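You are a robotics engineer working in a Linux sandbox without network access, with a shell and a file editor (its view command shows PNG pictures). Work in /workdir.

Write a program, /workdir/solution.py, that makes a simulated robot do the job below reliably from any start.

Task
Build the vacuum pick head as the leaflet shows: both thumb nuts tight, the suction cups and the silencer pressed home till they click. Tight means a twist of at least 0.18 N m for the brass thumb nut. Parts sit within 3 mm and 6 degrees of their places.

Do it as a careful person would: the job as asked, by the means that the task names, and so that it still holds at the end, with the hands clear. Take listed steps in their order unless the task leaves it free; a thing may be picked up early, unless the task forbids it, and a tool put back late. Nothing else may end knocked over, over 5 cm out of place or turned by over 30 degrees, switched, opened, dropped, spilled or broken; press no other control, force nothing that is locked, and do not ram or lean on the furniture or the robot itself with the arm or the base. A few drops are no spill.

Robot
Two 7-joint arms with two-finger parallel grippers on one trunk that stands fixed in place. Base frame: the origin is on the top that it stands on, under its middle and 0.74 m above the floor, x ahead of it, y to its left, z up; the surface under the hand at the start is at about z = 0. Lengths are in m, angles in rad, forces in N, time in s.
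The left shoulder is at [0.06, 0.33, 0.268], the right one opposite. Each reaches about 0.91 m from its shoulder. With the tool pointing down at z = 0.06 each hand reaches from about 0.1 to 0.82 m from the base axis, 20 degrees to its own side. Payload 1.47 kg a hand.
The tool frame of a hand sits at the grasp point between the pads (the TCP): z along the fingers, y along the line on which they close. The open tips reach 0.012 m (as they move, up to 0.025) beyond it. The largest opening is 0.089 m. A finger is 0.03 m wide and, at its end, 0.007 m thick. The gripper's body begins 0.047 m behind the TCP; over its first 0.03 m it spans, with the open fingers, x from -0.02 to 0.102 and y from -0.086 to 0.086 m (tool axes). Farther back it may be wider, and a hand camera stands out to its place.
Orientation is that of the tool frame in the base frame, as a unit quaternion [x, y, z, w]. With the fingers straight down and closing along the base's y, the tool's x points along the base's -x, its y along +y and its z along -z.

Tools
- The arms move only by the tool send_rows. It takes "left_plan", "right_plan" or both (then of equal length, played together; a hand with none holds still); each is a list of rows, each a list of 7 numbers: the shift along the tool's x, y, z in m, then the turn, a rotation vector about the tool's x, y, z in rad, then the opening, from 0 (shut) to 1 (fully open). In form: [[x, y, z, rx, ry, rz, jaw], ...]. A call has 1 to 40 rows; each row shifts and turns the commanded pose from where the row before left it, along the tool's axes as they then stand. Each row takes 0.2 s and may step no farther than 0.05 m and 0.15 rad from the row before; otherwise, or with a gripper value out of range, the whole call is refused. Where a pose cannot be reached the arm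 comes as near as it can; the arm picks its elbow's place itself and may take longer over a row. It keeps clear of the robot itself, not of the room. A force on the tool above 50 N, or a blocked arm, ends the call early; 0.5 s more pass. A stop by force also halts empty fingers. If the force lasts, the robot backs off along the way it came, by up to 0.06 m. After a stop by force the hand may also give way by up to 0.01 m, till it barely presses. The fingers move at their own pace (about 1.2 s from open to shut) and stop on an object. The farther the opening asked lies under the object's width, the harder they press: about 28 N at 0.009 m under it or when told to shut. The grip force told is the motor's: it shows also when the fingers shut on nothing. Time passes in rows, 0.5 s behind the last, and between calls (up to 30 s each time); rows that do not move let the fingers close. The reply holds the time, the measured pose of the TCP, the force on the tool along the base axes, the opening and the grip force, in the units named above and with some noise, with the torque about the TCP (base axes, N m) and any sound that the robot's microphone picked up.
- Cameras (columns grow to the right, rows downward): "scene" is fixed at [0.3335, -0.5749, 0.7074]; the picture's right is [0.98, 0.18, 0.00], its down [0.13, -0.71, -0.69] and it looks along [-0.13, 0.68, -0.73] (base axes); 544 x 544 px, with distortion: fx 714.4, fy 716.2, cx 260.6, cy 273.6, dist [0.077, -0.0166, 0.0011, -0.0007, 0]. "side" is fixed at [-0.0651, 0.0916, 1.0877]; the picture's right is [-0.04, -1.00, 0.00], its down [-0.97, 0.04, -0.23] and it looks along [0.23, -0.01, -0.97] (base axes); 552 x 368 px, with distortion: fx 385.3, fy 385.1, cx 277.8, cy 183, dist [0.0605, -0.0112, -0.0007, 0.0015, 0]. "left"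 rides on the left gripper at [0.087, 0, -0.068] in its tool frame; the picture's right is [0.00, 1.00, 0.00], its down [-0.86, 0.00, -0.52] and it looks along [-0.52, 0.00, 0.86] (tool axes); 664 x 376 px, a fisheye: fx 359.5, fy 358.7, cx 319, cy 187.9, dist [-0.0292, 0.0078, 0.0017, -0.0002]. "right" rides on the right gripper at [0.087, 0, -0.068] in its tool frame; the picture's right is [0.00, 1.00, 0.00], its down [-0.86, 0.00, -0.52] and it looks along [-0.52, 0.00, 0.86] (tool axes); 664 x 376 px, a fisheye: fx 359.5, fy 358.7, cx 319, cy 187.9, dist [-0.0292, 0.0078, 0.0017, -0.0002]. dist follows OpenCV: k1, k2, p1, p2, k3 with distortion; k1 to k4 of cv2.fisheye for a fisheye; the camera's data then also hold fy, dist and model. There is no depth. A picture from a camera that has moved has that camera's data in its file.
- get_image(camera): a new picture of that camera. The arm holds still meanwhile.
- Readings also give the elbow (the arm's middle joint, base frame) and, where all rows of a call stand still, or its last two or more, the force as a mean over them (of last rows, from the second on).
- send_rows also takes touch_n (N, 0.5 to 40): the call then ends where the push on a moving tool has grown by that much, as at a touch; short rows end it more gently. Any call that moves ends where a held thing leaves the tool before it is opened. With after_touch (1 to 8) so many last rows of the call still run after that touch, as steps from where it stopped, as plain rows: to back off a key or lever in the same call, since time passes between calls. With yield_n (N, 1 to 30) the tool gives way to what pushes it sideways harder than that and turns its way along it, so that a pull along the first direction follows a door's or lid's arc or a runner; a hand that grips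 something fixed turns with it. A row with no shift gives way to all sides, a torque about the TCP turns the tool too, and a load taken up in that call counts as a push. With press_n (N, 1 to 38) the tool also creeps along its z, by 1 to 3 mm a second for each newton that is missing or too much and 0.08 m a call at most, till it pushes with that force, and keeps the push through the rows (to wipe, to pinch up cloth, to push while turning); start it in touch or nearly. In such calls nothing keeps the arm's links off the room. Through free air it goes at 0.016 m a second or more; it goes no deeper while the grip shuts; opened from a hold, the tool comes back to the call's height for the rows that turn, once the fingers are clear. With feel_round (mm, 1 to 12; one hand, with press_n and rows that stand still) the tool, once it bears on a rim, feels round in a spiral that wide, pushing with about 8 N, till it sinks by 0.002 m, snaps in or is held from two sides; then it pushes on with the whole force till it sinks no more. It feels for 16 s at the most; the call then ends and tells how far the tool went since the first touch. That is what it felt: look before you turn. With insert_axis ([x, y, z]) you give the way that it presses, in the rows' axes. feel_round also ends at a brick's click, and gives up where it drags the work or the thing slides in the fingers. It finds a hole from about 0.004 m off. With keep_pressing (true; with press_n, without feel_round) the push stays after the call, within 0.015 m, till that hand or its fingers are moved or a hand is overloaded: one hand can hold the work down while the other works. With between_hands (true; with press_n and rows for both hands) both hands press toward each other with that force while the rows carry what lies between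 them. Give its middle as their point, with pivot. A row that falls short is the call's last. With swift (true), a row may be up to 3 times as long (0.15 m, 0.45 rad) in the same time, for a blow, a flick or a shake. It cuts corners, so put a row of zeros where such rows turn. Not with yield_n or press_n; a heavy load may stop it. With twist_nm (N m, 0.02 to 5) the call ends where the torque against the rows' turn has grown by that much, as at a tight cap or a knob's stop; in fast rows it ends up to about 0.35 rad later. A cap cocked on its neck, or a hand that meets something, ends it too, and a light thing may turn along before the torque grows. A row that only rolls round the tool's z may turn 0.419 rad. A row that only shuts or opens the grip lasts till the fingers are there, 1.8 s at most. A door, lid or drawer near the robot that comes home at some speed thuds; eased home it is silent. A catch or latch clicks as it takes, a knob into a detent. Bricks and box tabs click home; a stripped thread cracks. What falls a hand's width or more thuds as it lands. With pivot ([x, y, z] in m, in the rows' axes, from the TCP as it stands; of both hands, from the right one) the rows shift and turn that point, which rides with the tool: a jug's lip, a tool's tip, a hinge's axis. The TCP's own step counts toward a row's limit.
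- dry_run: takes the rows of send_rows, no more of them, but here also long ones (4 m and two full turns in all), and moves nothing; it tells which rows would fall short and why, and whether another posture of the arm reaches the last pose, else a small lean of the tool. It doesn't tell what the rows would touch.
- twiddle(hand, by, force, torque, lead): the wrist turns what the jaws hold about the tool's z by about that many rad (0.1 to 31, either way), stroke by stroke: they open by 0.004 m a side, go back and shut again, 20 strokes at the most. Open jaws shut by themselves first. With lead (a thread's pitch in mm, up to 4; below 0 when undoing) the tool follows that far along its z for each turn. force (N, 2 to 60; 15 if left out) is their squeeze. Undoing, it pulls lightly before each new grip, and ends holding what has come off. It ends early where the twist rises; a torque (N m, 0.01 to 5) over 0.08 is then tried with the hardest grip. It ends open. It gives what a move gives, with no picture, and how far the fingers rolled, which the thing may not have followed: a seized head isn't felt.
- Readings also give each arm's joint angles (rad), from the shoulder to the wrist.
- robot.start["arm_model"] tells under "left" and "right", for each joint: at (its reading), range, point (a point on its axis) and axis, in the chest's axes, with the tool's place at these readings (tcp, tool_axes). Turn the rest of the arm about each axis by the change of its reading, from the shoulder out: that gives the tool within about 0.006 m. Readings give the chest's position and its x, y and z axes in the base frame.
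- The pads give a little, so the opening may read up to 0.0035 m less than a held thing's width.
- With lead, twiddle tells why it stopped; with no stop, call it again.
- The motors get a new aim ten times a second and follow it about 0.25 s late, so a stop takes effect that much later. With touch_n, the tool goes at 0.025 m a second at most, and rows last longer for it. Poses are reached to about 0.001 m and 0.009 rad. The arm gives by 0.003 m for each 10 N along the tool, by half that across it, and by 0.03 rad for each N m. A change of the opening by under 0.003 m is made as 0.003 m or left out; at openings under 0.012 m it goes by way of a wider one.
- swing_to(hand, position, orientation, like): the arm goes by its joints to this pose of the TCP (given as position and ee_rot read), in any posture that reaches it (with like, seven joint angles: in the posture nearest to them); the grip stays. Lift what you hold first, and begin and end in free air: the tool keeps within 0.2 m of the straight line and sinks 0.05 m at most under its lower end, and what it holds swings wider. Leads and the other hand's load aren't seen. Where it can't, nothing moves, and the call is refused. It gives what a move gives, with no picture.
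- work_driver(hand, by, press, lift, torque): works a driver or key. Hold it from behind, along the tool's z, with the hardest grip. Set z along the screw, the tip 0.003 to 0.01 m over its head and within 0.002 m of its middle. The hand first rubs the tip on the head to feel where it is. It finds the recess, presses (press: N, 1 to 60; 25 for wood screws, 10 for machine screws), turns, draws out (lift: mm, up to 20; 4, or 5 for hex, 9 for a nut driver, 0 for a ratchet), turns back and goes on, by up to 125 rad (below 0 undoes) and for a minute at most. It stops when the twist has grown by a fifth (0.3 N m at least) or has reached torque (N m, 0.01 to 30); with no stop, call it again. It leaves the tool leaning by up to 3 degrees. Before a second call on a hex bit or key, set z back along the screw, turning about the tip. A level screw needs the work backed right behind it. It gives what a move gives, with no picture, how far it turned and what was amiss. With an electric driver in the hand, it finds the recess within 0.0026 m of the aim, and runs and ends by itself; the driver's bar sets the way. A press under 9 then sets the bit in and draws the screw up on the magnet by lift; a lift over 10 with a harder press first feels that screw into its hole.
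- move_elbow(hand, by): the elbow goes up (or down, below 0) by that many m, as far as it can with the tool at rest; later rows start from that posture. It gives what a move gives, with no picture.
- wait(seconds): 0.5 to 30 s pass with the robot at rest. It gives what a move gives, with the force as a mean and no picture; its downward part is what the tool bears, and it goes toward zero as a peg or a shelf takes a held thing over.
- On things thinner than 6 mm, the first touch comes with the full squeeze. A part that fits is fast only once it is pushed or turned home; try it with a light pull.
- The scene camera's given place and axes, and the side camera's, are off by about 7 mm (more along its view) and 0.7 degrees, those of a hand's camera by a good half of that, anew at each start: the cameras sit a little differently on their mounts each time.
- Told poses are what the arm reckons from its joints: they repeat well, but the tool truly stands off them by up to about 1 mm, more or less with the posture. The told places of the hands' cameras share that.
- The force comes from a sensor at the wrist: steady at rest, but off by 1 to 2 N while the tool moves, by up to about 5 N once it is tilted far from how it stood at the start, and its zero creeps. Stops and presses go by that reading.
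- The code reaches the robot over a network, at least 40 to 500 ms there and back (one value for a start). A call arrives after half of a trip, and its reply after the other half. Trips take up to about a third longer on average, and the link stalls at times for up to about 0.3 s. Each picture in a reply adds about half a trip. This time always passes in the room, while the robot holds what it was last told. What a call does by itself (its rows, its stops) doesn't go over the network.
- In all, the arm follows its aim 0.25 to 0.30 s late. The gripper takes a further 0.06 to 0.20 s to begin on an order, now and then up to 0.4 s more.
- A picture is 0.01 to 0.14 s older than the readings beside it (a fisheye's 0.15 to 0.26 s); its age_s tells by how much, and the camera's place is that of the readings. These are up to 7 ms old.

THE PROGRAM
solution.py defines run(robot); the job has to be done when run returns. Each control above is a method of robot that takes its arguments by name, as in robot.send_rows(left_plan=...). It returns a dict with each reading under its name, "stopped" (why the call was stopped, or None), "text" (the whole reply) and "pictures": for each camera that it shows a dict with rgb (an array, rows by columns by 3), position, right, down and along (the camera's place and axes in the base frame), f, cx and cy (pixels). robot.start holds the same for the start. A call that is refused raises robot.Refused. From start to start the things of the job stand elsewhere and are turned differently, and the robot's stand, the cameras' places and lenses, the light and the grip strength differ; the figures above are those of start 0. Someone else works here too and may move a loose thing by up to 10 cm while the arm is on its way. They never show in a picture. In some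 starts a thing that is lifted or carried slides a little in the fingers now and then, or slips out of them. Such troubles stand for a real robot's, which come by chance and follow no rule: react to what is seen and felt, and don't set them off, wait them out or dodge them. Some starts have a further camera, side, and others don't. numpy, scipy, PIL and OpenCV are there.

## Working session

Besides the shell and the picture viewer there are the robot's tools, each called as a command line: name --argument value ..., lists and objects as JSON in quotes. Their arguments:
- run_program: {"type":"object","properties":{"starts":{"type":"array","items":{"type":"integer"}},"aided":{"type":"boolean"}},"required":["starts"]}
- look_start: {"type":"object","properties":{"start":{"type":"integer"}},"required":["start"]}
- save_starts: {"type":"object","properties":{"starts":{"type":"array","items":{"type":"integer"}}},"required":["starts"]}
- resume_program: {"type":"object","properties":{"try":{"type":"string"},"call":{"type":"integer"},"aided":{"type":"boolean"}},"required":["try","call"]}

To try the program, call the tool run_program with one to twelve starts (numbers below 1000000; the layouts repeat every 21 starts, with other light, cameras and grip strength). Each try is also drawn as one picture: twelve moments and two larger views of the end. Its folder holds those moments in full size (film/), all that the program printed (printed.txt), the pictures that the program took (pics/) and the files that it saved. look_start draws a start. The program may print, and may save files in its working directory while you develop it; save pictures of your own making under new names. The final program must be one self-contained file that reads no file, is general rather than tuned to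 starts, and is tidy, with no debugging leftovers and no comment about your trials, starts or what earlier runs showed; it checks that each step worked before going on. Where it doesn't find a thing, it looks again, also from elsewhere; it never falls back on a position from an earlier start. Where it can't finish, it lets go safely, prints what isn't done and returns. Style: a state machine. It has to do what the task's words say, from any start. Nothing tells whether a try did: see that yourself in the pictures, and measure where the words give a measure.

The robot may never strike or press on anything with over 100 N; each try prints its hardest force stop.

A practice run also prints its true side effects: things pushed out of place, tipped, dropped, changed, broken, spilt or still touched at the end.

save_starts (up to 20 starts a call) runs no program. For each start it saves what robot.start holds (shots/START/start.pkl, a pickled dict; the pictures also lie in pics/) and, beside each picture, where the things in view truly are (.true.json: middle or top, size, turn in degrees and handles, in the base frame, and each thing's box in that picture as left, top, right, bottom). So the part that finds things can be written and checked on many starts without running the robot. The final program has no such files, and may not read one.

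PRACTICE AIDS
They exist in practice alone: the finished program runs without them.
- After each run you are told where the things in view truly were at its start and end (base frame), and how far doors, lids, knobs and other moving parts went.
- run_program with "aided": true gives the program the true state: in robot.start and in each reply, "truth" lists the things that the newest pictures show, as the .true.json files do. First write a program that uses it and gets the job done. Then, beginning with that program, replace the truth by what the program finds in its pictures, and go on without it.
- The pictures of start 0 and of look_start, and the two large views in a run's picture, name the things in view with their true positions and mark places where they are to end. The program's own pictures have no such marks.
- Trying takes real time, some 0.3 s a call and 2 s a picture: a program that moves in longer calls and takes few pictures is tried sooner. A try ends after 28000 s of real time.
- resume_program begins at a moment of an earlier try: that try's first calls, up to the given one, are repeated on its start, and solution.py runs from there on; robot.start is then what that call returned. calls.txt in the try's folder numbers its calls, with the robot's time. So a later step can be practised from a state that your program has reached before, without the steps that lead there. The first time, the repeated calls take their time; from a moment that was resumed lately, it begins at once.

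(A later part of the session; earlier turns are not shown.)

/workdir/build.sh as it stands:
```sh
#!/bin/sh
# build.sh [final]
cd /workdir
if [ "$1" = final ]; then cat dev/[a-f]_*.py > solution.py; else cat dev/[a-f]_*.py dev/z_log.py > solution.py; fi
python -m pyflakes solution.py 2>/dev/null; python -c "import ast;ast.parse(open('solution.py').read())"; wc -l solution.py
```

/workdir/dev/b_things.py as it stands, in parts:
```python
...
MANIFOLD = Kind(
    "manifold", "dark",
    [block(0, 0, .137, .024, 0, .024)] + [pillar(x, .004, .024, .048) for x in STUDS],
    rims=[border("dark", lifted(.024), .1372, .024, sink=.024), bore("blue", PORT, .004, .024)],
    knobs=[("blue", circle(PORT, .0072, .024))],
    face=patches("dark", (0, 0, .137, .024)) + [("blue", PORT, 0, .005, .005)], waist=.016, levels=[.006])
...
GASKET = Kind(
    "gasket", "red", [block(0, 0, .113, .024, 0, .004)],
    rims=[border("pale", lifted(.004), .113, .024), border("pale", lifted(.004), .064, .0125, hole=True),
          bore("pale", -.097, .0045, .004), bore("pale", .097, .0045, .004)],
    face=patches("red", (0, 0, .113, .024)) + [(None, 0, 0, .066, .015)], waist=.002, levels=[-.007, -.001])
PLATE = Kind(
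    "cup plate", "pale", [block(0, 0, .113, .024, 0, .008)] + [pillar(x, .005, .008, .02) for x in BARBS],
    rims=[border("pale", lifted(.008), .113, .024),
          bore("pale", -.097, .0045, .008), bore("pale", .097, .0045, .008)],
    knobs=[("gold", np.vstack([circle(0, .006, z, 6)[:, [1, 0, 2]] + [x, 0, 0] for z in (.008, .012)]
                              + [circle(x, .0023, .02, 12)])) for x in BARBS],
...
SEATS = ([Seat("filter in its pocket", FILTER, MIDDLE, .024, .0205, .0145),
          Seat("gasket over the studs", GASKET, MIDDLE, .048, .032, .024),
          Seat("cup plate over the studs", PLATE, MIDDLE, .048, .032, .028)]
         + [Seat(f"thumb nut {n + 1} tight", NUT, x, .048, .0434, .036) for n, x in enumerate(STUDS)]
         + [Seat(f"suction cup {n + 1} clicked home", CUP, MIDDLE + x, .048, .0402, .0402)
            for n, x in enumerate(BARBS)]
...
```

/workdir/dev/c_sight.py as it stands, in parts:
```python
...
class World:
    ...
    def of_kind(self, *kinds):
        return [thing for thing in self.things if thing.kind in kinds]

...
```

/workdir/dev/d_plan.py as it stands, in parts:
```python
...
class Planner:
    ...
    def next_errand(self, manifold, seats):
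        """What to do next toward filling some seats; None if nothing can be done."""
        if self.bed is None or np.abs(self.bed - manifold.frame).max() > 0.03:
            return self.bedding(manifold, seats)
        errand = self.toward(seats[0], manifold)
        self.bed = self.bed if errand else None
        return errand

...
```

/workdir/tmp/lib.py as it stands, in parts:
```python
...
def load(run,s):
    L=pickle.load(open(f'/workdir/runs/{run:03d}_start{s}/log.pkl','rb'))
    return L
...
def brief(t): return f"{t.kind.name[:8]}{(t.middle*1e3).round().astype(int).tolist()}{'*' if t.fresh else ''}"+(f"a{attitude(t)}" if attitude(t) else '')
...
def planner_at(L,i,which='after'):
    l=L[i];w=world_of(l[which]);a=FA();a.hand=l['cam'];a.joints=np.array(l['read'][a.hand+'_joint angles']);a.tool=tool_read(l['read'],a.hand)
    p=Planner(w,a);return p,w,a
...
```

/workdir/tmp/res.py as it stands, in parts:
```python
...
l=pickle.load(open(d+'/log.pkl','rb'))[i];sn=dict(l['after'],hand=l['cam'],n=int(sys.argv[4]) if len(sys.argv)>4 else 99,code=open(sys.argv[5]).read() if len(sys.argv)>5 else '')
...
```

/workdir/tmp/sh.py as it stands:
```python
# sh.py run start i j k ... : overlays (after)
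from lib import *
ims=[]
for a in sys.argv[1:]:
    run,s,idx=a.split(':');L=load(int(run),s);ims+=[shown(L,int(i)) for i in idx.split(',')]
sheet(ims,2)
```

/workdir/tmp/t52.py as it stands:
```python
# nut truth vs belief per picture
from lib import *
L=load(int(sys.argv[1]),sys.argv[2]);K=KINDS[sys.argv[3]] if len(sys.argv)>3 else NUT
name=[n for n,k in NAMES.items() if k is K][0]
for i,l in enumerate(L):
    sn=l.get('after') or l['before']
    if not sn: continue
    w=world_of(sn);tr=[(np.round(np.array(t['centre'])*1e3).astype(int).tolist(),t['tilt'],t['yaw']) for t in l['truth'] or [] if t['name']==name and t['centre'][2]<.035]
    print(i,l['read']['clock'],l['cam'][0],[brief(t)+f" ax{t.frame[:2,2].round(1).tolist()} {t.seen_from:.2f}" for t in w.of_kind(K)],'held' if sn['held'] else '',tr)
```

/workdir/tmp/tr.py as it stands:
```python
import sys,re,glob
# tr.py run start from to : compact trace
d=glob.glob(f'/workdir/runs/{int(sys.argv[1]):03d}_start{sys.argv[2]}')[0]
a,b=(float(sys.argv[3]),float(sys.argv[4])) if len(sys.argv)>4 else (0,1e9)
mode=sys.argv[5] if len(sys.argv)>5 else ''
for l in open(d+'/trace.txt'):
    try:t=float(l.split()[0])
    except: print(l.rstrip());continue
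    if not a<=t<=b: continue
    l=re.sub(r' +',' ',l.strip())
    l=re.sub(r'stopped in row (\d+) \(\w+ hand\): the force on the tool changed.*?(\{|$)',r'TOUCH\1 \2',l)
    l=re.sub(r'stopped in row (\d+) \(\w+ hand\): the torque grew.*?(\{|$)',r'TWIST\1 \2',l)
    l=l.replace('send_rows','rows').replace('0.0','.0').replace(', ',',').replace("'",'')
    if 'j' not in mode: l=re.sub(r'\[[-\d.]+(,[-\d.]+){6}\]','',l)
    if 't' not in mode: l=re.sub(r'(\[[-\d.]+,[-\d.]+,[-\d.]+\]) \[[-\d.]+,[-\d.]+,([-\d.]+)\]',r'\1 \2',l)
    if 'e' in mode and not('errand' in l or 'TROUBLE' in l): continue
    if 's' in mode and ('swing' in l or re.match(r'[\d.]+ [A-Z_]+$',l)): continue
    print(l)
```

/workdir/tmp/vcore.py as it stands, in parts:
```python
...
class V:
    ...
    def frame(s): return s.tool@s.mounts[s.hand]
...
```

View /workdir/tmp/m.png

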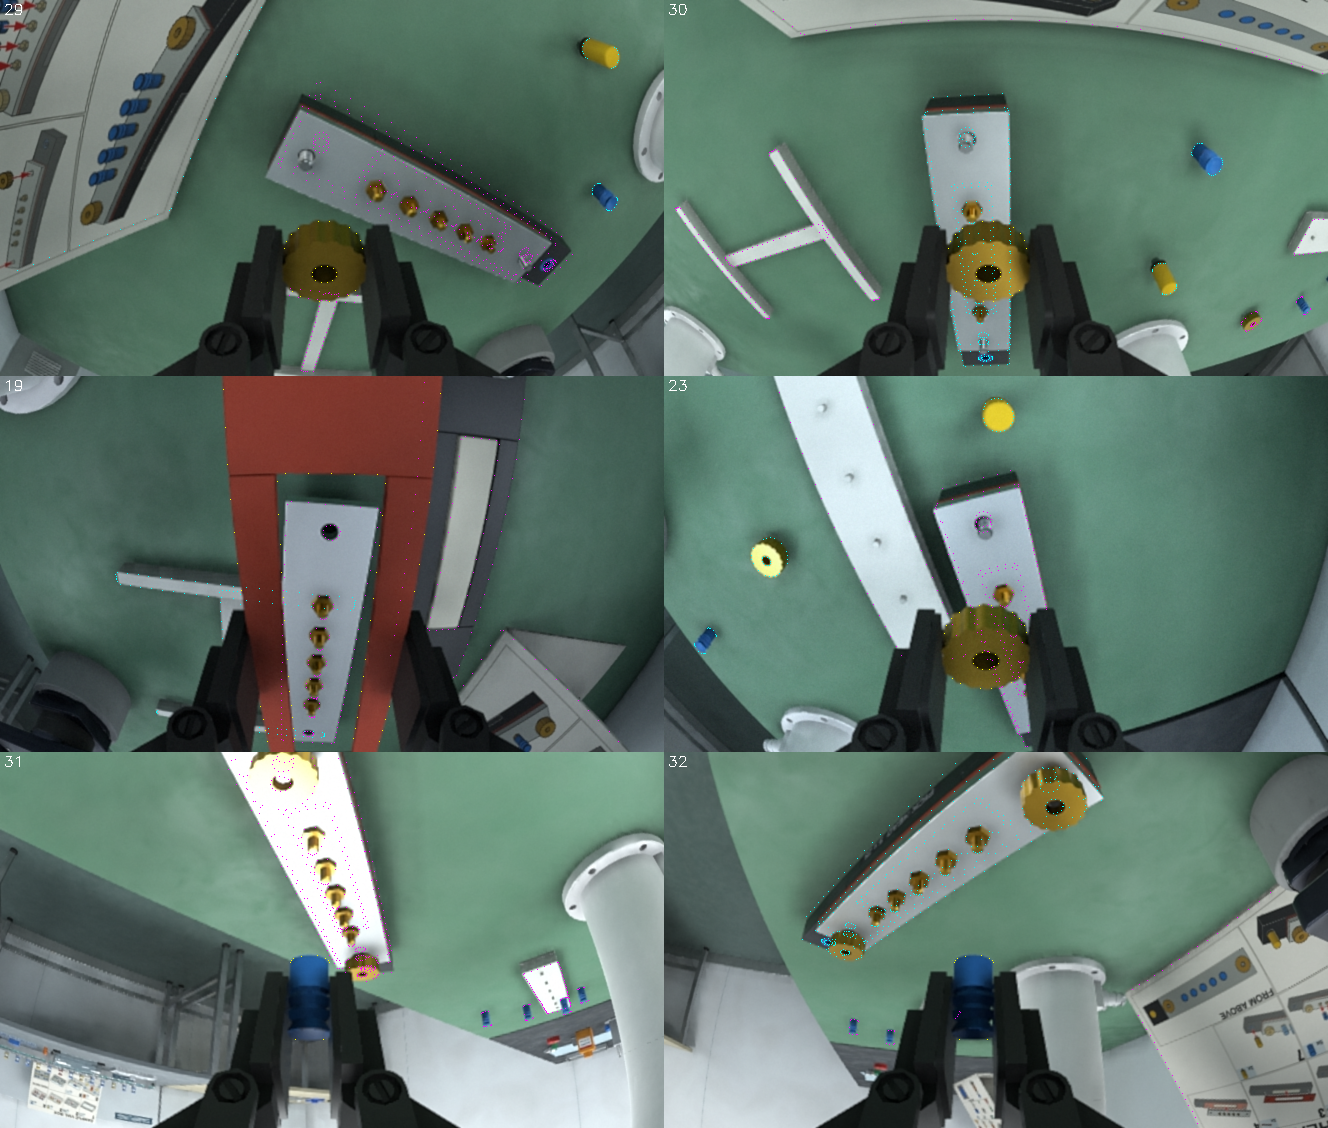

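```bash
cd /workdir/tmp && export OMP_NUM_THREADS=1 && python tr.py 18 122 690 790 s | cut -c1-210; echo; python tr.py 18 122 850 868 s | cut -c1-200; echo; python tr.py 18 107 74 84 s | cut -c1-200; echo; python tr.py 18 116 382 392 s | cut -c1-200;  python t52.py 18 122 "silencer" | tail -19
```

```text
690.1 rows l 2 [0.3190 -0.2388 .0727] [0.3,-2.0,2.8] .0 .0147 
691.0 rows l 1 [0.3190 -0.2389 .0727] [-0.3,-0.8,2.7] .01 .0147 
692.0 rows l 1 [0.3190 -0.2389 .0727] [0.4,-2.0,1.4] .0 .0147 
692.9 rows l 1 [0.3190 -0.2389 .0727] [0.3,-2.1,1.5] .01 .0147 
693.8 rows l 1 [0.3190 -0.2389 .0727] [0.3,-2.1,1.6] .01 .0147 
694.7 rows l 1 [0.3190 -0.2389 .0727] [-0.5,-0.4,0.9] .01 .0147 
694.7 off suction cup 5 clicked home [-1.1,0.4,0.3]
696.1 rows l 1 [0.3191 -0.2390 .0727] [-0.8,0.4,0.1] .04 .0312 
697.6 rows l 4 [0.3185 -0.2281 0.1562] [-0.5,0.2,0.3] .01 .0312 
698.9 picture 43
698.9 errand left silencer att 0 -> silencer clicked home cost 1.3 open .031 lean 15 [0.3443 -.0368 .0441] [0.3191 -0.3395 .0160] cpu 0.3
702.6 picture 44
702.6 errand left silencer att 0 -> silencer clicked home cost 1.1 open .031 lean 15 [0.3445 -.0374 .0441] [0.3135 -0.3393 .0160] cpu 0.3
705.2 rows l 4 [0.3460 -.0325 .0631] [-0.7,0.2,0.5] .03 .0312 
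707.1 rows l 6 {touch_n: 4} [0.3445 -.0371 .0446] [-0.4,0.6,0.3] .03 .0312 
708.6 rows l 1 [0.3444 -.0371 .0447] [-0.5,0.3,0.4] .03 .0156 
710.1 rows l 4 [0.3473 -.0272 0.1284] [-0.6,0.3,0.1] .02 .0156 
713.6 picture 45
715.7 rows l 4 [0.3195 -0.3367 .0816] [-1.5,1.9,5.9] .03 .0 
715.7 TROUBLE INSERT the silencer is not in the fingers
718.7 rows l 1 [0.3190 -0.3366 .0810] [-0.7,.0,0.1] .02 .0309 
720.2 rows l 3 [0.3189 -0.3256 0.1447] [-0.2,0.1,0.7] .0 .0309 
721.4 picture 46
721.4 errand left silencer att 0 -> aside cost 3.2 open .031 lean 15 [0.3195 -0.3384 .0681] [0.4000 -0.1800 .0000] cpu 1.7
725.4 rows l 4 [0.3195 -0.3339 .0877] [-0.4,0.1,0.6] .02 .0309 
727.3 rows l 6 {touch_n: 4} [0.3194 -0.3387 .0678] [-0.4,0.3,.0] .01 .0309 
728.9 rows l 1 [0.3196 -0.3387 .0681] [-0.6,0.5,0.2] .02 .0156 
730.6 rows l 4 [0.3196 -0.3285 0.1514] [-0.6,.0,0.3] .03 .0156 
733.4 picture 47
735.6 rows l 4 [0.3994 -0.1766 .0698] [-0.4,0.1,-0.1] .02 .0  stopped in row 4 (left hand): the held thing left the tool; the commanded pose is now the measured one
735.6 TROUBLE SET_DOWN a move was cut short
738.3 rows l 1 [0.3995 -0.1764 .0699] [-0.5,0.3,0.3] .02 .0309 
739.7 rows l 3 [0.4000 -0.1651 0.1323] [-0.3,0.6,-0.4] .01 .0309 
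740.9 picture 48
740.9 errand left silencer att 1 -> aside cost 7.5 open .031 lean -0 [0.4142 -0.1856 .0251] [0.4000 -0.1405 .0076] cpu 3.2
748.4 picture 49
748.4 errand left silencer att 1 -> aside cost 7.2 open .031 lean -0 [0.4145 -0.1852 .0251] [0.2498 0.1369 .0076] cpu 4.3
755.0 rows l 4 [0.4151 -0.1858 .0454] [-0.5,0.2,0.3] -.01 .0309 
756.7 rows l 5 {touch_n: 4} [0.4148 -0.1852 .0254] [-0.2,0.3,0.5] -.01 .0309 
758.0 rows l 1 [0.4149 -0.1850 .0255] [0.3,0.7,1.0] -.01 .0156 
759.6 rows l 4 [0.4143 -0.1847 0.1106] [-0.1,0.2,-0.2] -.01 .0156 
762.3 POSTURE OFF [ 0.9 -0.5 0. 2.9 0. 0.8 -1.2]
762.3 TROUBLE CARRY the silencer is not in the fingers
765.1 rows l 1 [0.2745 .0704 0.1346] [-0.4,0.4,0.1] -.01 .0309 
766.3 picture 50
766.3 errand left silencer att 1 -> aside cost 7.2 open .031 lean -0 [0.2259 0.1533 .0251] [0.1612 .0250 .0076] cpu 4.4
775.1 picture 51
775.1 errand left silencer att 1 -> aside cost 6.5 open .031 lean -0 [0.2254 0.1533 .0251] [0.1831 0.1098 .0076] cpu 3.3
781.4 rows l 4 [0.2253 0.1535 .0451] [-0.3,0.1,0.3] .0 .0309 
783.5 rows l 5 {touch_n: 4} [0.2257 0.1535 .0251] [-0.2,0.1,0.1] -.01 .0309  TOUCH5 
785.0 rows l 1 [0.2258 0.1533 .0254] [-0.2,-0.5,0.9] -.01 .0156 
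786.7 rows l 4 [0.2246 0.1536 0.1103] [-0.6,.0,0.1] -.01 .0156 
789.1 picture 52

850.5 picture 56
850.5 errand right silencer att 0 -> silencer clicked home cost 1.0 open .031 lean 0 [0.2206 0.1396 .0411] [0.3198 -0.3392 .0161] cpu 0.2
854.7 picture 57
854.7 errand right silencer att 0 -> silencer clicked home cost 0.6 open .031 lean 0 [0.2204 0.1397 .0411] [0.3198 -0.3392 .0161] cpu 0.1
858.1 rows r 4 [0.2206 0.1395 .0616] [-0.7,0.1,-0.3] -.01 .0312 
859.9 rows r 5 {touch_n: 4} [0.2209 0.1396 .0406] [-0.6,0.3,-0.3] .0 .0312 
861.5 rows r 1 [0.2209 0.1396 .0408] [-0.6,0.3,-0.3] .0 .0156 
863.0 rows r 4 [0.2205 0.1397 0.1267] [-0.6,0.3,-0.4] -.01 .0  stopped in row 4 (right hand): the held thing left the tool; the commanded pose is now the measured one
863.0 TROUBLE GRASP a move was cut short
865.7 rows r 1 [0.2205 0.1397 0.1266] [-0.7,0.2,-0.8] -.01 .0309 
866.9 picture 58
866.9 errand right silencer att 0 -> silencer clicked home cost 0.7 open .031 lean 0 [0.2202 0.1400 .0411] [0.3198 -0.3392 .0161] cpu 0.1

75.3 rows r 4 [0.1599 0.2255 .0502] [0.3,0.3,0.2] .01 .064 
77.2 rows r 6 {touch_n: 4} [0.1599 0.2305 .0309] [0.3,0.3,0.2] .0 .064 
79.1 rows r 1 [0.1601 0.2302 .0308] [0.3,0.2,0.8] -.04 .0481 
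80.9 rows r 6 [0.1720 0.2213 0.1083] [0.2,0.3,0.1] .0 .0129  stopped in row 6 (right hand): the held thing left the tool; the commanded pose is now the measured one
80.9 TROUBLE GRASP a move was cut short
83.8 rows r 1 [0.1720 0.2215 0.1083] [0.2,0.3,0.2] .01 .0636 

384.1 rows l 4 [0.2397 0.1005 .0519] [-0.2,-0.3,-0.7] .0 .0437 
386.1 rows l 6 {touch_n: 4} [0.2396 0.1002 .0317] [.0,-0.2,-0.6] .0 .0437 
387.6 rows l 1 [0.2394 0.1005 .0316] [-0.2,-0.2,0.1] .0 .0283 
389.1 rows l 4 [0.2393 0.1011 0.1116] [-0.1,.0,-0.9] .0 .0  stopped in row 4 (left hand): the held thing left the tool; the commanded pose is now the measured one
389.1 TROUBLE GRASP a move was cut short
42 668.1 l ['silencer[343, -41, 19] ax[0.0, 0.0] 0.27'] held [([343, -41, 20], 0, 167.0)]
43 698.9 l ['silencer[343, -41, 19] ax[0.0, 0.0] 0.27']  [([343, -41, 20], 0, 167.0)]
44 702.6 l ['silencer[344, -41, 19]* ax[0.0, 0.0] 0.20']  [([343, -41, 20], 0, 167.0)]
45 713.6 l [] held []
46 721.4 l ['silencer[319, -342, 43]* ax[0.0, 0.0] 0.19']  []
47 733.4 l [] held []
48 740.9 l ['silencer[414, -186, 8]*a1 ax[0.9, -0.4] 0.21']  [([414, -185, 8], 91, -113.0)]
49 748.4 l ['silencer[414, -185, 8]*a1 ax[0.9, -0.4] 0.18']  [([414, -185, 8], 91, -113.0)]
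50 766.3 l ['silencer[226, 153, 8]*a1 ax[0.9, -0.4] 0.25']  [([225, 153, 8], 91, -113.0)]
51 775.1 l ['silencer[225, 153, 8]*a1 ax[0.9, -0.4] 0.18']  [([225, 153, 8], 91, -113.0)]
52 789.1 l [] held []
53 798.1 l ['silencer[200, 100, 8]*a1 ax[0.9, -0.5] 0.18']  [([200, 100, 8], 91, -120.0)]
54 825.6 r ['silencer[200, 102, 8]*a1 ax[0.8, -0.6] 0.20']  [([200, 100, 8], 91, -120.0)]
55 841.1 r [] held []
56 850.5 r ['silencer[221, 140, 19]* ax[0.0, 0.0] 0.18']  [([220, 140, 20], 0, -62.0)]
57 854.7 r ['silencer[220, 140, 19]* ax[0.0, 0.0] 0.20']  [([220, 140, 20], 0, -62.0)]
58 866.9 r ['silencer[220, 140, 20]* ax[0.0, 0.0] 0.20']  [([220, 140, 20], 0, -64.0)]
59 879.6 r [] held []
60 903.5 r []  []
```

```bash
cd /workdir/tmp && export OMP_NUM_THREADS=1 && python tr.py 18 121 0 900 e | cut -c1-170; python sh.py 18:121:27,28,29,30
```

```text
63.3 errand right manifold att 0 -> aside cost 5.3 open .055 lean 30 [0.1601 -0.2611 .0321] [0.3200 0.2000 .0000] cpu 1.1
73.3 errand right manifold att 0 -> aside cost 4.7 open .055 lean 30 [0.1601 -0.2619 .0323] [0.3200 0.2000 .0000] cpu 1.1
97.6 errand right filter att 0 -> filter in its pocket cost 2.1 open .038 lean 0 [0.1213 -0.7164 .0279] [0.3198 0.1751 .0144] cpu 2.5
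109.8 errand right filter att 0 -> filter in its pocket cost 1.8 open .038 lean 0 [0.1204 -0.7162 .0280] [0.3198 0.1751 .0144] cpu 1.3
155.0 TROUBLE RELEASE the filter is not home
161.7 TROUBLE INSPECT no way is found to bring a filter to its seat
163.8 errand right gasket att 0 -> gasket over the studs cost 1.5 open .064 lean 0 [0.1294 .0642 .0285] [0.3207 0.1773 .0240] cpu 1.7
170.3 errand right gasket att 0 -> gasket over the studs cost 1.5 open .064 lean 0 [0.1293 .0640 .0286] [0.3193 0.1770 .0240] cpu 0.8
181.8 TROUBLE CARRY the manifold does not show clearly
199.7 errand right cup plate att 0 -> cup plate over the studs cost 1.8 open .064 lean 0 [0.2384 .0849 .0367] [0.3199 0.1769 .0278] cpu 1.3
203.8 errand right cup plate att 0 -> cup plate over the studs cost 1.8 open .064 lean 0 [0.2387 .0849 .0365] [0.3194 0.1762 .0279] cpu 1.5
223.7 errand right thumb nut att 0 -> thumb nut 1 tight cost 1.7 open .044 lean 0 [0.1176 -0.5629 .0319] [0.3198 .0799 .0360] cpu 1.1
236.7 errand right thumb nut att 0 -> thumb nut 1 tight cost 1.6 open .044 lean 0 [0.1165 -0.5622 .0319] [0.3198 .0799 .0360] cpu 0.6
350.4 TROUBLE INSPECT no way is found to bring a thumb nut to its seat
356.9 TROUBLE INSPECT no way is found to bring a thumb nut to its seat
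362.5 TROUBLE INSPECT no way is found to bring a thumb nut to its seat
364.6 errand right thumb nut att 0 -> aside cost 4.3 open .044 lean -30 [.0588 -0.2409 .0312] [0.2000 -0.1000 .0000] cpu 1.7
370.4 errand right thumb nut att 0 -> aside cost 4.2 open .044 lean -30 [.0589 -0.2411 .0312] [0.2000 -0.1000 .0000] cpu 1.0
390.4 errand right thumb nut att 0 -> thumb nut 2 tight cost 1.3 open .044 lean 0 [0.1994 -0.1003 .0319] [0.3194 0.2735 .0355] cpu 0.3
394.3 errand right thumb nut att 0 -> thumb nut 2 tight cost 1.1 open .044 lean 0 [0.1993 -0.1002 .0319] [0.3194 0.2735 .0355] cpu 0.3
504.8 errand right suction cup att 0 -> suction cup 1 clicked home cost 3.3 open .031 lean -30 [0.1170 -0.2440 .0344] [0.3175 0.1258 .0395] cpu 0.4
510.9 errand right suction cup att 0 -> suction cup 1 clicked home cost 2.7 open .031 lean -30 [0.1177 -0.2440 .0344] [0.3175 0.1258 .0395] cpu 0.4
538.0 errand right suction cup att 0 -> suction cup 2 clicked home cost 1.6 open .031 lean 0 [0.3368 -0.6839 .0361] [0.3181 0.1504 .0395] cpu 0.7
558.2 errand right suction cup att 0 -> suction cup 2 clicked home cost 1.4 open .031 lean 0 [0.3359 -0.6833 .0361] [0.3181 0.1504 .0395] cpu 0.6
563.9 errand right suction cup att 0 -> suction cup 2 clicked home cost 1.2 open .031 lean 0 [0.3363 -0.6831 .0361] [0.3181 0.1504 .0395] cpu 0.4
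597.5 errand right suction cup att 0 -> suction cup 3 clicked home cost 1.4 open .031 lean 0 [.0434 -0.6470 .0361] [0.3182 0.1758 .0399] cpu 0.4
605.5 errand right suction cup att 0 -> suction cup 3 clicked home cost 1.3 open .031 lean 0 [.0433 -0.6465 .0361] [0.3182 0.1758 .0399] cpu 0.4
638.9 errand right suction cup att 0 -> suction cup 4 clicked home cost 2.5 open .031 lean 15 [0.2075 -0.7171 .0441] [0.3187 0.2012 .0398] cpu 0.5
65.0 errand right suction cup att 0 -> suction cup 4 clicked home cost 2.3 open .031 lean 15 [0.2057 -0.7172 .0441] [0.3187 0.2012 .0398] cpu 0.4
682.2 errand right suction cup att 2 -> aside cost 6.1 open .031 lean -30 [0.2375 -0.7318 .0299] [0.2079 -0.7432 .0075] cpu 2.4
692.5 errand right suction cup att 2 -> aside cost 5.5 open .031 lean -30 [0.2373 -0.7325 .0299] [0.2079 -0.7432 .0075] cpu 3.0
714.9 errand right suction cup att 1 -> aside cost 1.9 open .031 lean 60 [0.2360 -0.7342 .0260] [0.2200 -0.7800 .0000] cpu 1.7
725.3 errand right suction cup att 1 -> aside cost 1.2 open .031 lean 60 [0.2351 -0.7334 .0260] [0.2200 -0.7800 .0000] cpu 0.7
745.7 errand right suction cup att 0 -> suction cup 5 clicked home cost 1.6 open .031 lean 0 [0.2203 -0.7802 .0361] [0.3189 0.2261 .0394] cpu 0.8
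749.4 errand right suction cup att 0 -> suction cup 5 clicked home cost 1.3 open .031 lean 0 [0.2207 -0.7807 .0361] [0.3189 0.2261 .0394] cpu 0.4
780.1 errand right silencer att 0 -> silencer clicked home cost 1.8 open .031 lean -15 [.0581 -0.5004 .0441] [0.3204 0.3220 .0153] cpu 0.4
790.9 errand right silencer att 0 -> silencer clicked home cost 1.7 open .031 lean -15 [.0580 -0.5007 .0441] [0.3204 0.3220 .0153] cpu 0.4
```

View /workdir/tmp/m.png

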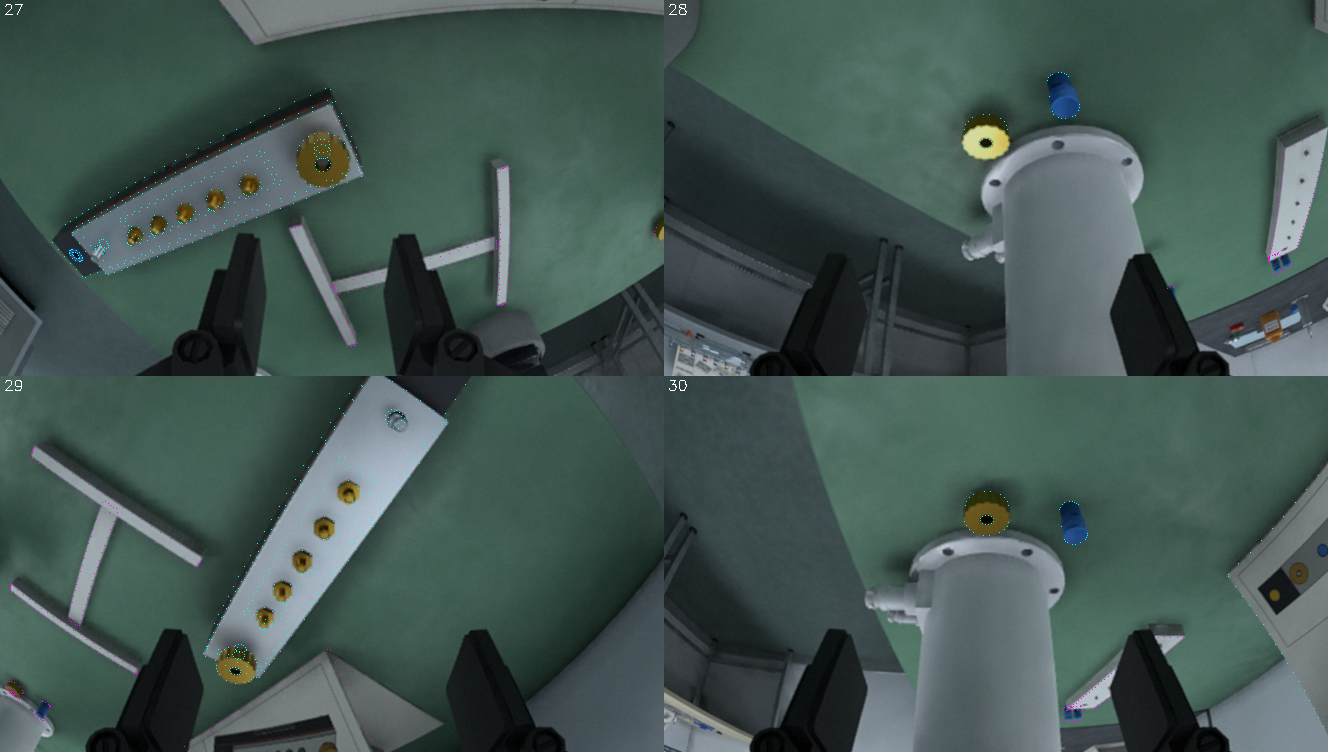

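```bash
cd /workdir && export OMP_NUM_THREADS=1 && cat tmp/res.py; cd tmp; python - <<'E'
from lib import *
L=load(16,19);print([(i,l['read']['clock']) for i,l in enumerate(L) if 420<l['read']['clock']<440])
E
```

```text
# res.py run start picture [n seats] [code file]: build solution.py that resumes after this picture; prints the call number
import pickle,sys,base64,subprocess,re
run,s,i=int(sys.argv[1]),sys.argv[2],int(sys.argv[3]);d=f'/workdir/runs/{run:03d}_start{s}'
l=pickle.load(open(d+'/log.pkl','rb'))[i];sn=dict(l['after'],hand=l['cam'],n=int(sys.argv[4]) if len(sys.argv)>4 else 99,code=open(sys.argv[5]).read() if len(sys.argv)>5 else '')
subprocess.run('/workdir/build.sh',shell=True,cwd='/workdir')
t=open('/workdir/solution.py').read().replace("RESUME=''","RESUME='"+base64.b64encode(pickle.dumps(sn)).decode()+"'");open('/workdir/solution.py','w').write(t)
c=[x for x in open(d+'/calls.txt') if 'get_image' in x];print(c[i].strip()[:100],l['read']['clock'])
[(32, 427.2)]
```

```bash
cd /workdir && export OMP_NUM_THREADS=1 && python tmp/res.py 16 19 32 1
```

```text
2300 solution.py
244 427.5 s get_image 427.2
```

resume_program --try "016_start19" --call 244 --aided true

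```text
start 19: the program ran to its end; ended at 639 s after 105 calls; force stops 0; side effects: none; picture: runs/019_start19/film.png
truly, at the start (base frame, m): sintered filter middle [0.087, 0.634, 0.007], turned -84.0 degrees; hard gasket middle [0.201, -0.105, 0.016], turned 100.0 degrees; cup plate middle [0.327, -0.041, 0.01], turned -83.0 degrees; brass thumb nut middle [-0.008, 0.186, 0.008], turned -156.0 degrees; brass thumb nut middle [0.261, 0.318, 0.008], turned -152.0 degrees; suction cup middle [0.317, 0.614, 0.012], turned 86.0 degrees; suction cup middle [0.247, 0.659, 0.012], turned 94.0 degrees; suction cup middle [0.003, 0.231, 0.012], turned -161.0 degrees; suction cup middle [0.173, 0.637, 0.028], turned 31.0 degrees; suction cup middle [0.137, 0.67, 0.012], turned -82.0 degrees; plug-in silencer middle [0.025, 0.516, 0.02], turned 133.0 degrees; peg board middle [0.186, 0.576, 0.011], turned 87.0 degrees
truly, at the end (base frame, m): hard gasket middle [0.248, 0.139, 0.026], turned 60.0 degrees; cup plate middle [0.247, 0.138, 0.038], turned -120.0 degrees; brass thumb nut middle [0.296, 0.222, 0.044], turned -141.0 degrees; brass thumb nut middle [0.2, 0.054, 0.044], turned 174.0 degrees; suction cup middle [0.317, 0.614, 0.012], turned 86.0 degrees; suction cup middle [0.247, 0.659, 0.012], turned 94.0 degrees; suction cup middle [0.003, 0.231, 0.012], turned -161.0 degrees; suction cup middle [0.173, 0.637, 0.028], turned 31.0 degrees; suction cup middle [0.137, 0.67, 0.012], turned -82.0 degrees; plug-in silencer middle [0.025, 0.516, 0.02], turned 133.0 degrees
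[454 p1] GRASP: a move was cut short
The pick head is built.
clock 638.9 pictures 12 cpu 30
```

```bash
cd /workdir/tmp && export OMP_NUM_THREADS=1 && cat > t60.py <<'E'
from lib import *
for a in sys.argv[1:]:
    run,s,i=a.split(':');L=load(int(run),s);i=int(i);p,w,arm=planner_at(L,i);sn=L[i]['after']
    m=w.of_kind(MANIFOLD)[0];todo=SEATS[len(SEATS)-sn['todo']:];t0=time.time();e=p.next_errand(m,todo)
    print(a,L[i]['read']['clock'],sn['held'] and 'HELD',[brief(t)+f' roll {np.degrees(np.arcsin(t.frame[2,1])):.0f}' for t in w.of_kind(GASKET,PLATE)],e and (e.hand,e.thing.kind.name,e.seat and e.seat.name,e.hold is None,round(e.cost,1),e.target[:3,3].round(3)),round(time.time()-t0,1))
E
python t60.py 16:9:24 16:9:26 16:17:16 16:17:50; python sh.py 16:9:24,26 16:17:16,50
```

```text
16:9:24 240.8 None ['cup plat[246, 530, 18] roll -0'] None 1.3
16:9:26 250.5 None ['cup plat[246, 530, 18] roll -0', 'gasket[277, 126, 8]* roll -27'] ('left', 'gasket', None, True, np.float64(2.2), array([0.25 , 0.168, 0.006])) 5.1
16:17:16 192.8 None ['cup plat[170, 627, 14] roll 18', 'gasket[279, 412, 2]* roll 0'] ('left', 'suction cup', None, False, np.float64(2.3), array([0.18, 0.08, 0.  ])) 2.4
16:17:50 586.3 None ['cup plat[219, 683, 4] roll 0', 'gasket[279, 412, 2]* roll -0'] ('left', 'gasket', None, True, np.float64(-2.1), array([ 0.237,  0.384, -0.   ])) 5.9
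```

View /workdir/tmp/m.png

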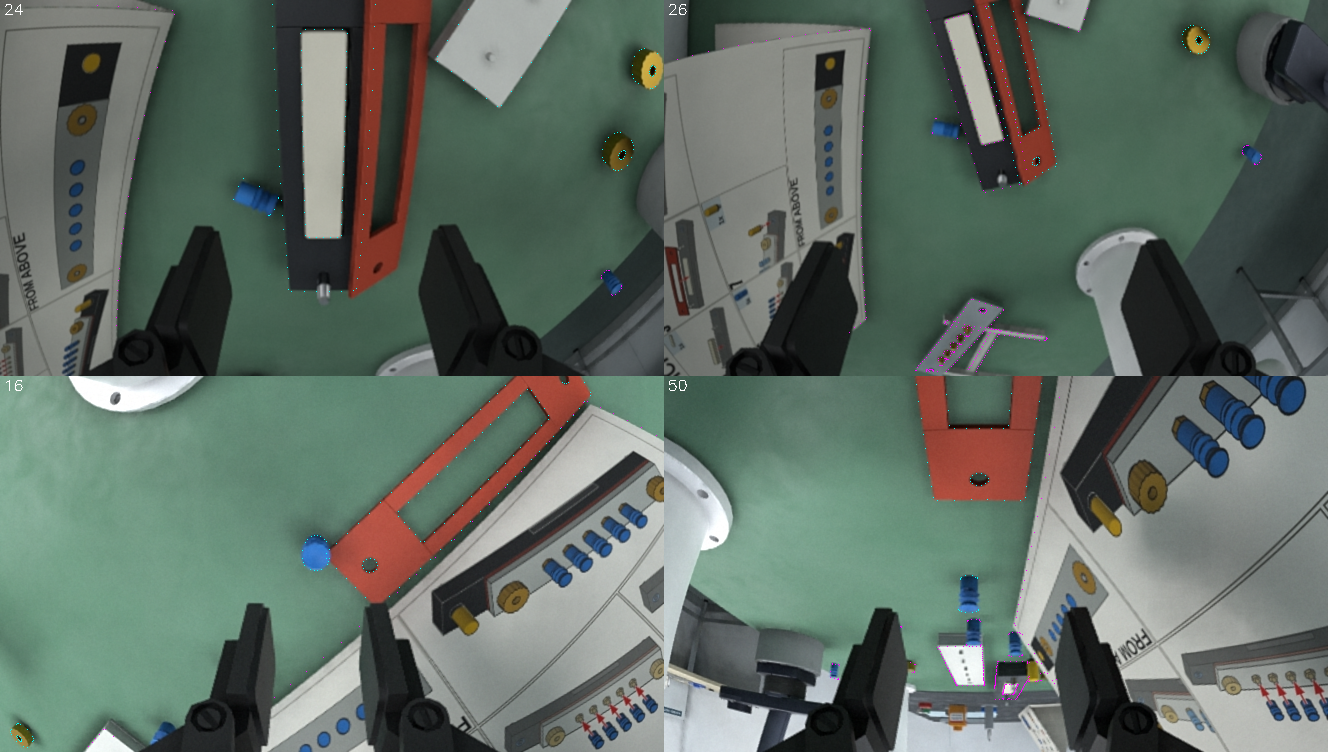

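```bash
cd /workdir && export OMP_NUM_THREADS=1 && python tmp/res.py 16 9 26 2
```

```text
2300 solution.py
152 250.8 s get_image 250.5
```

resume_program --try "016_start9" --call 152 --aided true

```text
start 9: the program ran to its end; ended at 1402 s after 747 calls; force stops 0; side effects: none; picture: runs/020_start9/film.png
truly, at the start (base frame, m): sintered filter middle [0.351, -0.102, 0.007], turned 60.0 degrees; hard gasket middle [0.147, 0.57, 0.016], turned -92.0 degrees; cup plate middle [0.245, 0.531, 0.024], turned 78.0 degrees; brass thumb nut middle [0.11, 0.032, 0.008], turned -51.0 degrees; brass thumb nut middle [0.136, -0.032, 0.008], turned -165.0 degrees; suction cup middle [0.349, 0.204, 0.012], turned 151.0 degrees; suction cup middle [0.223, -0.172, 0.012], turned 50.0 degrees; suction cup middle [-0.037, 0.121, 0.012], turned -118.0 degrees; suction cup middle [0.203, -0.068, 0.012], turned -90.0 degrees; suction cup middle [0.338, -0.112, 0.025], turned -102.0 degrees; plug-in silencer middle [0.136, -0.226, 0.02], turned -114.0 degrees; pick head leaflet middle [0.496, 0.334, 0.133], turned -86.0 degrees; peg board middle [0.257, -0.062, 0.011], turned -90.0 degrees; vacuum manifold middle [0.16, 0.235, 0.024], turned -90.0 degrees
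truly, at the end (base frame, m): sintered filter middle [0.309, 0.143, 0.021], turned 119.0 degrees; hard gasket middle [0.309, 0.141, 0.026], turned -61.0 degrees; cup plate middle [0.31, 0.141, 0.038], turned -61.0 degrees; brass thumb nut middle [0.11, 0.032, 0.008], turned -51.0 degrees; brass thumb nut middle [0.136, -0.032, 0.008], turned -165.0 degrees; suction cup middle [0.324, 0.201, 0.008], turned -88.0 degrees; suction cup middle [0.223, -0.172, 0.012], turned 49.0 degrees; suction cup middle [-0.037, 0.121, 0.012], turned -118.0 degrees; suction cup middle [0.203, -0.068, 0.012], turned -90.0 degrees; suction cup middle [0.399, -0.14, 0.012], turned -117.0 degrees; plug-in silencer middle [0.136, -0.226, 0.02], turned -114.0 degrees
The pick head is built.
clock 1401.7 pictures 38 cpu 127
```

```bash
cd /workdir/tmp && export OMP_NUM_THREADS=1 && python tr.py 20 9 0 1500 e | cut -c1-170;  python tr.py 20 9 260 305 s | cut -c1-170; python t52.py 20 9 gasket | cut -c1-150 | head -40
```

```text
254.3 errand left gasket att 0 -> DRAG cost 1.7 open .030 lean 0 [0.2770 0.1232 .0496] [0.2502 0.1654 .0100] cpu 3.4
263.7 errand left gasket att 0 -> DRAG cost 1.2 open .030 lean 0 [0.2765 0.1225 .0550] [0.2498 0.1646 .0145] cpu 2.9
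362.1 errand left gasket att 0 -> DRAG cost 1.1 open .030 lean 0 [0.2695 0.1216 .0479] [0.2426 0.1636 .0098] cpu 2.6
370.1 errand left gasket att 0 -> DRAG cost 0.8 open .030 lean 0 [0.2701 0.1201 .0505] [0.2432 0.1622 .0122] cpu 2.8
464.9 errand left gasket att 0 -> DRAG cost 1.2 open .030 lean 0 [0.2680 0.1209 .0489] [0.2411 0.1629 .0113] cpu 3.0
472.4 errand left gasket att 0 -> DRAG cost 0.6 open .030 lean 0 [0.2675 0.1210 .0499] [0.2406 0.1631 .0118] cpu 2.9
531.2 errand left gasket att 0 -> DRAG cost 1.3 open .030 lean 0 [0.2676 0.1214 .0495] [0.2407 0.1635 .0116] cpu 2.8
541.2 errand left gasket att 0 -> DRAG cost 0.6 open .030 lean 0 [0.2684 0.1212 .0500] [0.2415 0.1633 .0117] cpu 2.7
623.0 errand left gasket att 0 -> aside cost 4.5 open .064 lean -15 [0.1973 0.2424 .0255] [0.4800 -.0200 .0122] cpu 1.9
636.5 errand left gasket att 0 -> DRAG cost 1.2 open .030 lean 0 [0.2680 0.1211 .0470] [0.2410 0.1632 .0094] cpu 2.2
646.8 errand left gasket att 0 -> DRAG cost 0.6 open .030 lean 0 [0.2679 0.1218 .0501] [0.2410 0.1639 .0118] cpu 2.5
740.4 errand left gasket att 0 -> aside cost 4.6 open .064 lean -15 [0.1967 0.2429 .0255] [0.4800 -.0200 .0122] cpu 2.2
754.4 errand left gasket att 0 -> DRAG cost 1.5 open .030 lean 0 [0.2684 0.1212 .0466] [0.2414 0.1633 .0090] cpu 2.8
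766.8 errand left gasket att 0 -> DRAG cost 0.9 open .030 lean 0 [0.2673 0.1216 .0500] [0.2404 0.1636 .0119] cpu 3.0
799.1 errand left gasket att 0 -> DRAG cost 1.6 open .030 lean 30 [0.2603 0.1110 .0315] [0.2357 0.1638 -.0002] cpu 4.2
807.9 errand left gasket att 0 -> DRAG cost 1.4 open .030 lean 30 [0.2607 0.1108 .0317] [0.2361 0.1636 -.0001] cpu 4.3
834.8 errand right gasket att 0 -> DRAG cost 1.6 open .030 lean 0 [0.2604 0.1222 .0273] [0.2326 0.1637 -.0001] cpu 4.0
856.3 errand right gasket att 0 -> DRAG cost 0.2 open .030 lean 0 [0.2606 0.1212 .0273] [0.2328 0.1628 -.0000] cpu 4.2
888.0 errand right gasket att 0 -> DRAG cost 0.6 open .030 lean 0 [0.2605 0.1216 .0272] [0.2328 0.1631 -.0002] cpu 4.4
897.6 errand right gasket att 0 -> DRAG cost 0.1 open .030 lean 0 [0.2611 0.1215 .0275] [0.2334 0.1630 .0001] cpu 4.3
1000.8 errand right gasket att 0 -> DRAG cost 0.3 open .030 lean 0 [0.2580 0.1336 .0274] [0.2302 0.1752 .0001] cpu 3.4
1008.7 errand right gasket att 0 -> DRAG cost -0.1 open .030 lean 0 [0.2582 0.1332 .0275] [0.2304 0.1748 .0002] cpu 3.4
1110.2 errand right gasket att 0 -> DRAG cost 0.2 open .030 lean 0 [0.2537 0.1419 .0276] [0.2259 0.1835 .0002] cpu 3.9
1119.2 errand right gasket att 0 -> DRAG cost -0.2 open .030 lean 0 [0.2538 0.1419 .0273] [0.2260 0.1834 -.0000] cpu 3.9
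1148.7 errand right gasket att 0 -> DRAG cost 0.7 open .030 lean 0 [0.2532 0.1417 .0274] [0.2254 0.1833 .0000] cpu 3.7
1161.8 errand right gasket att 0 -> DRAG cost 0.1 open .030 lean 0 [0.2528 0.1421 .0275] [0.2250 0.1837 .0001] cpu 3.8
1263.8 errand right gasket att 0 -> aside cost 4.0 open .064 lean -0 [0.2012 0.2320 .0223] [0.4200 -.0600 .0000] cpu 3.0
1276.7 errand right gasket att 0 -> aside cost 3.2 open .064 lean 0 [0.2020 0.2330 .0223] [0.4800 -0.1200 .0000] cpu 2.5
1300.5 errand right gasket att 0 -> gasket over the studs cost 1.2 open .064 lean 0 [0.4807 -0.1208 .0223] [0.3086 0.1415 .0237] cpu 0.4
1304.2 errand right gasket att 0 -> gasket over the studs cost 1.0 open .064 lean -0 [0.4806 -0.1212 .0223] [0.3086 0.1415 .0237] cpu 0.3
1338.2 errand left cup plate att 0 -> cup plate over the studs cost 4.5 open .064 lean 0 [0.2432 0.5356 .0371] [0.3102 0.1418 .0281] cpu 1.8
1355.6 errand left cup plate att 0 -> cup plate over the studs cost 2.0 open .064 lean 0 [0.2442 0.5313 .0364] [0.3102 0.1418 .0281] cpu 1.7
262.4 rows l 1 [0.2768 0.1238 0.1348] [-0.1,0.3,0.2] .01 .0301 
263.7 picture 1
263.7 errand left gasket att 0 -> DRAG cost 1.2 open .030 lean 0 [0.2765 0.1225 .0550] [0.2498 0.1646 .0145] cpu 2.9
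270.2 rows l 1 [0.2768 0.1238 0.1348] [-0.1,0.2,0.1] .01 .0 
272.2 rows l 4 [0.2758 0.1226 .0701] [-0.1,0.4,0.2] .01 .0 
275.8 rows l 23 {touch_n: 3} [0.2762 0.1225 .0457] [-0.8,-0.1,0.6] .0 .0  TOUCH14 
277.1 rows l 11 {touch_n: 3} [0.2764 0.1221 .0456] [-0.4,0.2,0.6] .0 .0  TOUCH2 
278.3 rows l 11 {touch_n: 3} [0.2764 0.1221 .0455] [-0.4,0.3,1.0] .0 .0  TOUCH2 
279.6 rows l 11 {touch_n: 3} [0.2763 0.1220 .0455] [-1.0,0.6,0.5] .0 .0  TOUCH2 
280.8 rows l 11 {touch_n: 3} [0.2763 0.1221 .0455] [-1.0,0.8,0.6] .01 .0  TOUCH2 
282.1 rows l 11 {touch_n: 3} [0.2762 0.1221 .0455] [-0.7,0.3,0.7] .01 .0  TOUCH2 
283.5 rows l 11 {touch_n: 3} [0.2761 0.1223 .0454] [-0.9,0.2,1.0] .0 .0  TOUCH3 
284.8 rows l 11 {touch_n: 3} [0.2762 0.1222 .0455] [-0.8,0.2,0.7] .0 .0  TOUCH2 
286.0 rows l 11 {touch_n: 3} [0.2762 0.1223 .0454] [-1.0,0.4,0.5] .0 .0  TOUCH2 
287.3 rows l 11 {touch_n: 3} [0.2761 0.1223 .0454] [-0.1,0.1,.0] .0 .0  TOUCH3 
288.6 rows l 11 {touch_n: 3} [0.2762 0.1223 .0454] [-0.4,0.3,0.8] .01 .0  TOUCH3 
29.0 rows l 11 {touch_n: 3} [0.2762 0.1220 .0453] [-1.1,0.4,0.7] .0 .0  TOUCH3 
291.4 rows l 3 {touch_n: 15} [0.2706 0.1303 .0452] [.0,0.2,.0] .0 .0 
292.7 rows l 11 {touch_n: 3} [0.2705 0.1303 .0448] [-0.4,0.2,0.3] .0 .0  TOUCH3 
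293.9 rows l 11 {touch_n: 3} [0.2704 0.1304 .0446] [-0.6,0.2,0.5] .02 .0  TOUCH2 
295.2 rows l 11 {touch_n: 3} [0.2705 0.1302 .0446] [-0.5,0.1,0.5] .0 .0  TOUCH3 
296.4 rows l 11 {touch_n: 3} [0.2704 0.1304 .0446] [-0.7,0.1,0.6] .01 .0  TOUCH2 
297.7 rows l 11 {touch_n: 3} [0.2705 0.1303 .0446] [-0.9,0.3,1.0] .0 .0  TOUCH2 
299.0 rows l 11 {touch_n: 3} [0.2705 0.1302 .0446] [-0.9,0.5,0.9] .0 .0  TOUCH2 
300.4 rows l 11 {touch_n: 3} [0.2704 0.1304 .0446] [-0.8,0.3,1.2] .0 .0  TOUCH3 
301.6 rows l 11 {touch_n: 3} [0.2705 0.1304 .0447] [-1.1,0.4,0.9] .0 .0  TOUCH2 
302.9 rows l 11 {touch_n: 3} [0.2705 0.1301 .0446] [-0.8,0.1,0.4] -.01 .0  TOUCH2 
304.2 rows l 11 {touch_n: 3} [0.2704 0.1306 .0447] [-0.6,0.1,0.4] -.02 .0  TOUCH3 
0 254.3 l ['gasket[277, 123, 12]* ax[-0.5, -0.3] 0.33']  [([276, 122, 16], 38, -61.0)]
1 263.7 l ['gasket[276, 122, 16]* ax[-0.5, -0.3] 0.20']  [([276, 122, 16], 38, -61.0)]
2 362.1 l ['gasket[270, 122, 12]* ax[-0.4, -0.2] 0.42']  [([270, 120, 14], 32, -61.0)]
3 370.1 l ['gasket[270, 120, 14]* ax[-0.4, -0.2] 0.20']  [([270, 120, 14], 32, -61.0)]
4 464.9 l ['gasket[268, 121, 13]* ax[-0.4, -0.2] 0.41']  [([268, 121, 14], 31, -61.0)]
5 472.4 l ['gasket[267, 121, 14]* ax[-0.4, -0.2] 0.20']  [([268, 121, 14], 31, -61.0)]
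6 531.2 l ['gasket[268, 121, 13]* ax[-0.4, -0.2] 0.41']  [([268, 121, 14], 31, -61.0)]
7 541.2 l ['gasket[268, 121, 13]* ax[-0.4, -0.2] 0.20']  [([268, 121, 14], 31, -61.0)]
8 623.0 l ['gasket[241, 163, 13] ax[-0.4, -0.2] 0.20']  [([268, 121, 14], 31, -61.0)]
9 631.5 l []  [([268, 121, 14], 31, -61.0)]
10 636.5 l ['gasket[268, 121, 11]* ax[-0.4, -0.2] 0.51']  [([268, 121, 14], 31, -61.0)]
11 646.8 l ['gasket[268, 122, 14]* ax[-0.4, -0.3] 0.20']  [([268, 121, 14], 31, -61.0)]
12 740.4 l ['gasket[240, 163, 14] ax[-0.4, -0.3] 0.20']  [([268, 121, 14], 30, -61.0)]
13 749.5 l []  [([268, 121, 14], 30, -61.0)]
14 754.4 l ['gasket[268, 121, 11]* ax[-0.4, -0.2] 0.51']  [([268, 121, 14], 30, -61.0)]
15 766.8 l ['gasket[267, 122, 14]* ax[-0.4, -0.2] 0.20']  [([268, 121, 14], 30, -61.0)]
16 799.1 l ['gasket[263, 122, 2]* ax[0.0, -0.0] 0.43']  [([264, 121, 2], 0, -61.0)]
17 807.9 l ['gasket[264, 122, 2]* ax[0.0, -0.0] 0.20']  [([264, 121, 2], 0, -61.0)]
18 834.8 l ['gasket[260, 122, 2]* ax[0.0, -0.0] 0.41']  [([261, 121, 2], 0, -59.0)]
19 856.3 r ['gasket[261, 121, 2]* ax[-0.0, 0.0] 0.20']  [([261, 121, 2], 0, -59.0)]
20 888.0 r ['gasket[261, 122, 2]* ax[0.0, -0.0] 0.41']  [([261, 121, 2], 0, -59.0)]
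21 897.6 r ['gasket[261, 121, 2]* ax[-0.0, 0.0] 0.20']  [([261, 121, 2], 0, -59.0)]
22 1000.8 r ['gasket[258, 134, 2]* ax[0.0, 0.0] 0.40']  [([257, 133, 2], 0, -61.0)]
23 1008.7 r ['gasket[258, 133, 2]* ax[0.0, -0.0] 0.20']  [([257, 133, 2], 0, -61.0)]
24 1110.2 r ['gasket[254, 142, 2]* ax[0.0, -0.0] 0.41']  [([253, 141, 2], 0, -61.0)]
25 1119.2 r ['gasket[254, 142, 2]* ax[-0.0, 0.0] 0.20']  [([253, 141, 2], 0, -61.0)]
26 1148.7 r ['gasket[253, 142, 2]* ax[0.0, -0.0] 0.41']  [([253, 141, 2], 0, -61.0)]
27 1161.8 r ['gasket[253, 142, 2]* ax[0.0, 0.0] 0.20']  [([253, 141, 2], 0, -61.0)]
28 1263.8 r ['gasket[248, 149, 2]* ax[0.0, 0.0] 0.41']  [([248, 149, 2], 0, -61.0)]
29 1276.7 r ['gasket[249, 150, 2]* ax[-0.0, 0.0] 0.18']  [([248, 149, 2], 0, -61.0)]
30 1290.6 r [] held []
31 1300.5 r ['gasket[481, -121, 2]* ax[0.0, 0.0] 0.18']  [([480, -121, 2], 0, -105.0)]
32 1304.2 r ['gasket[481, -121, 2]* ax[-0.0, -0.0] 0.20']  [([480, -121, 2], 0, -105.0)]
33 1317.7 r [] held []
34 1338.2 r []  [([309, 141, 26], 0, -61.0)]
35 1355.6 l []  [([309, 141, 26], 0, -61.0)]
36 1373.1 l [] held [([309, 141, 26], 0, -61.0)]
37 1393.7 l []  [([309, 141, 26], 0, -61.0)]
```

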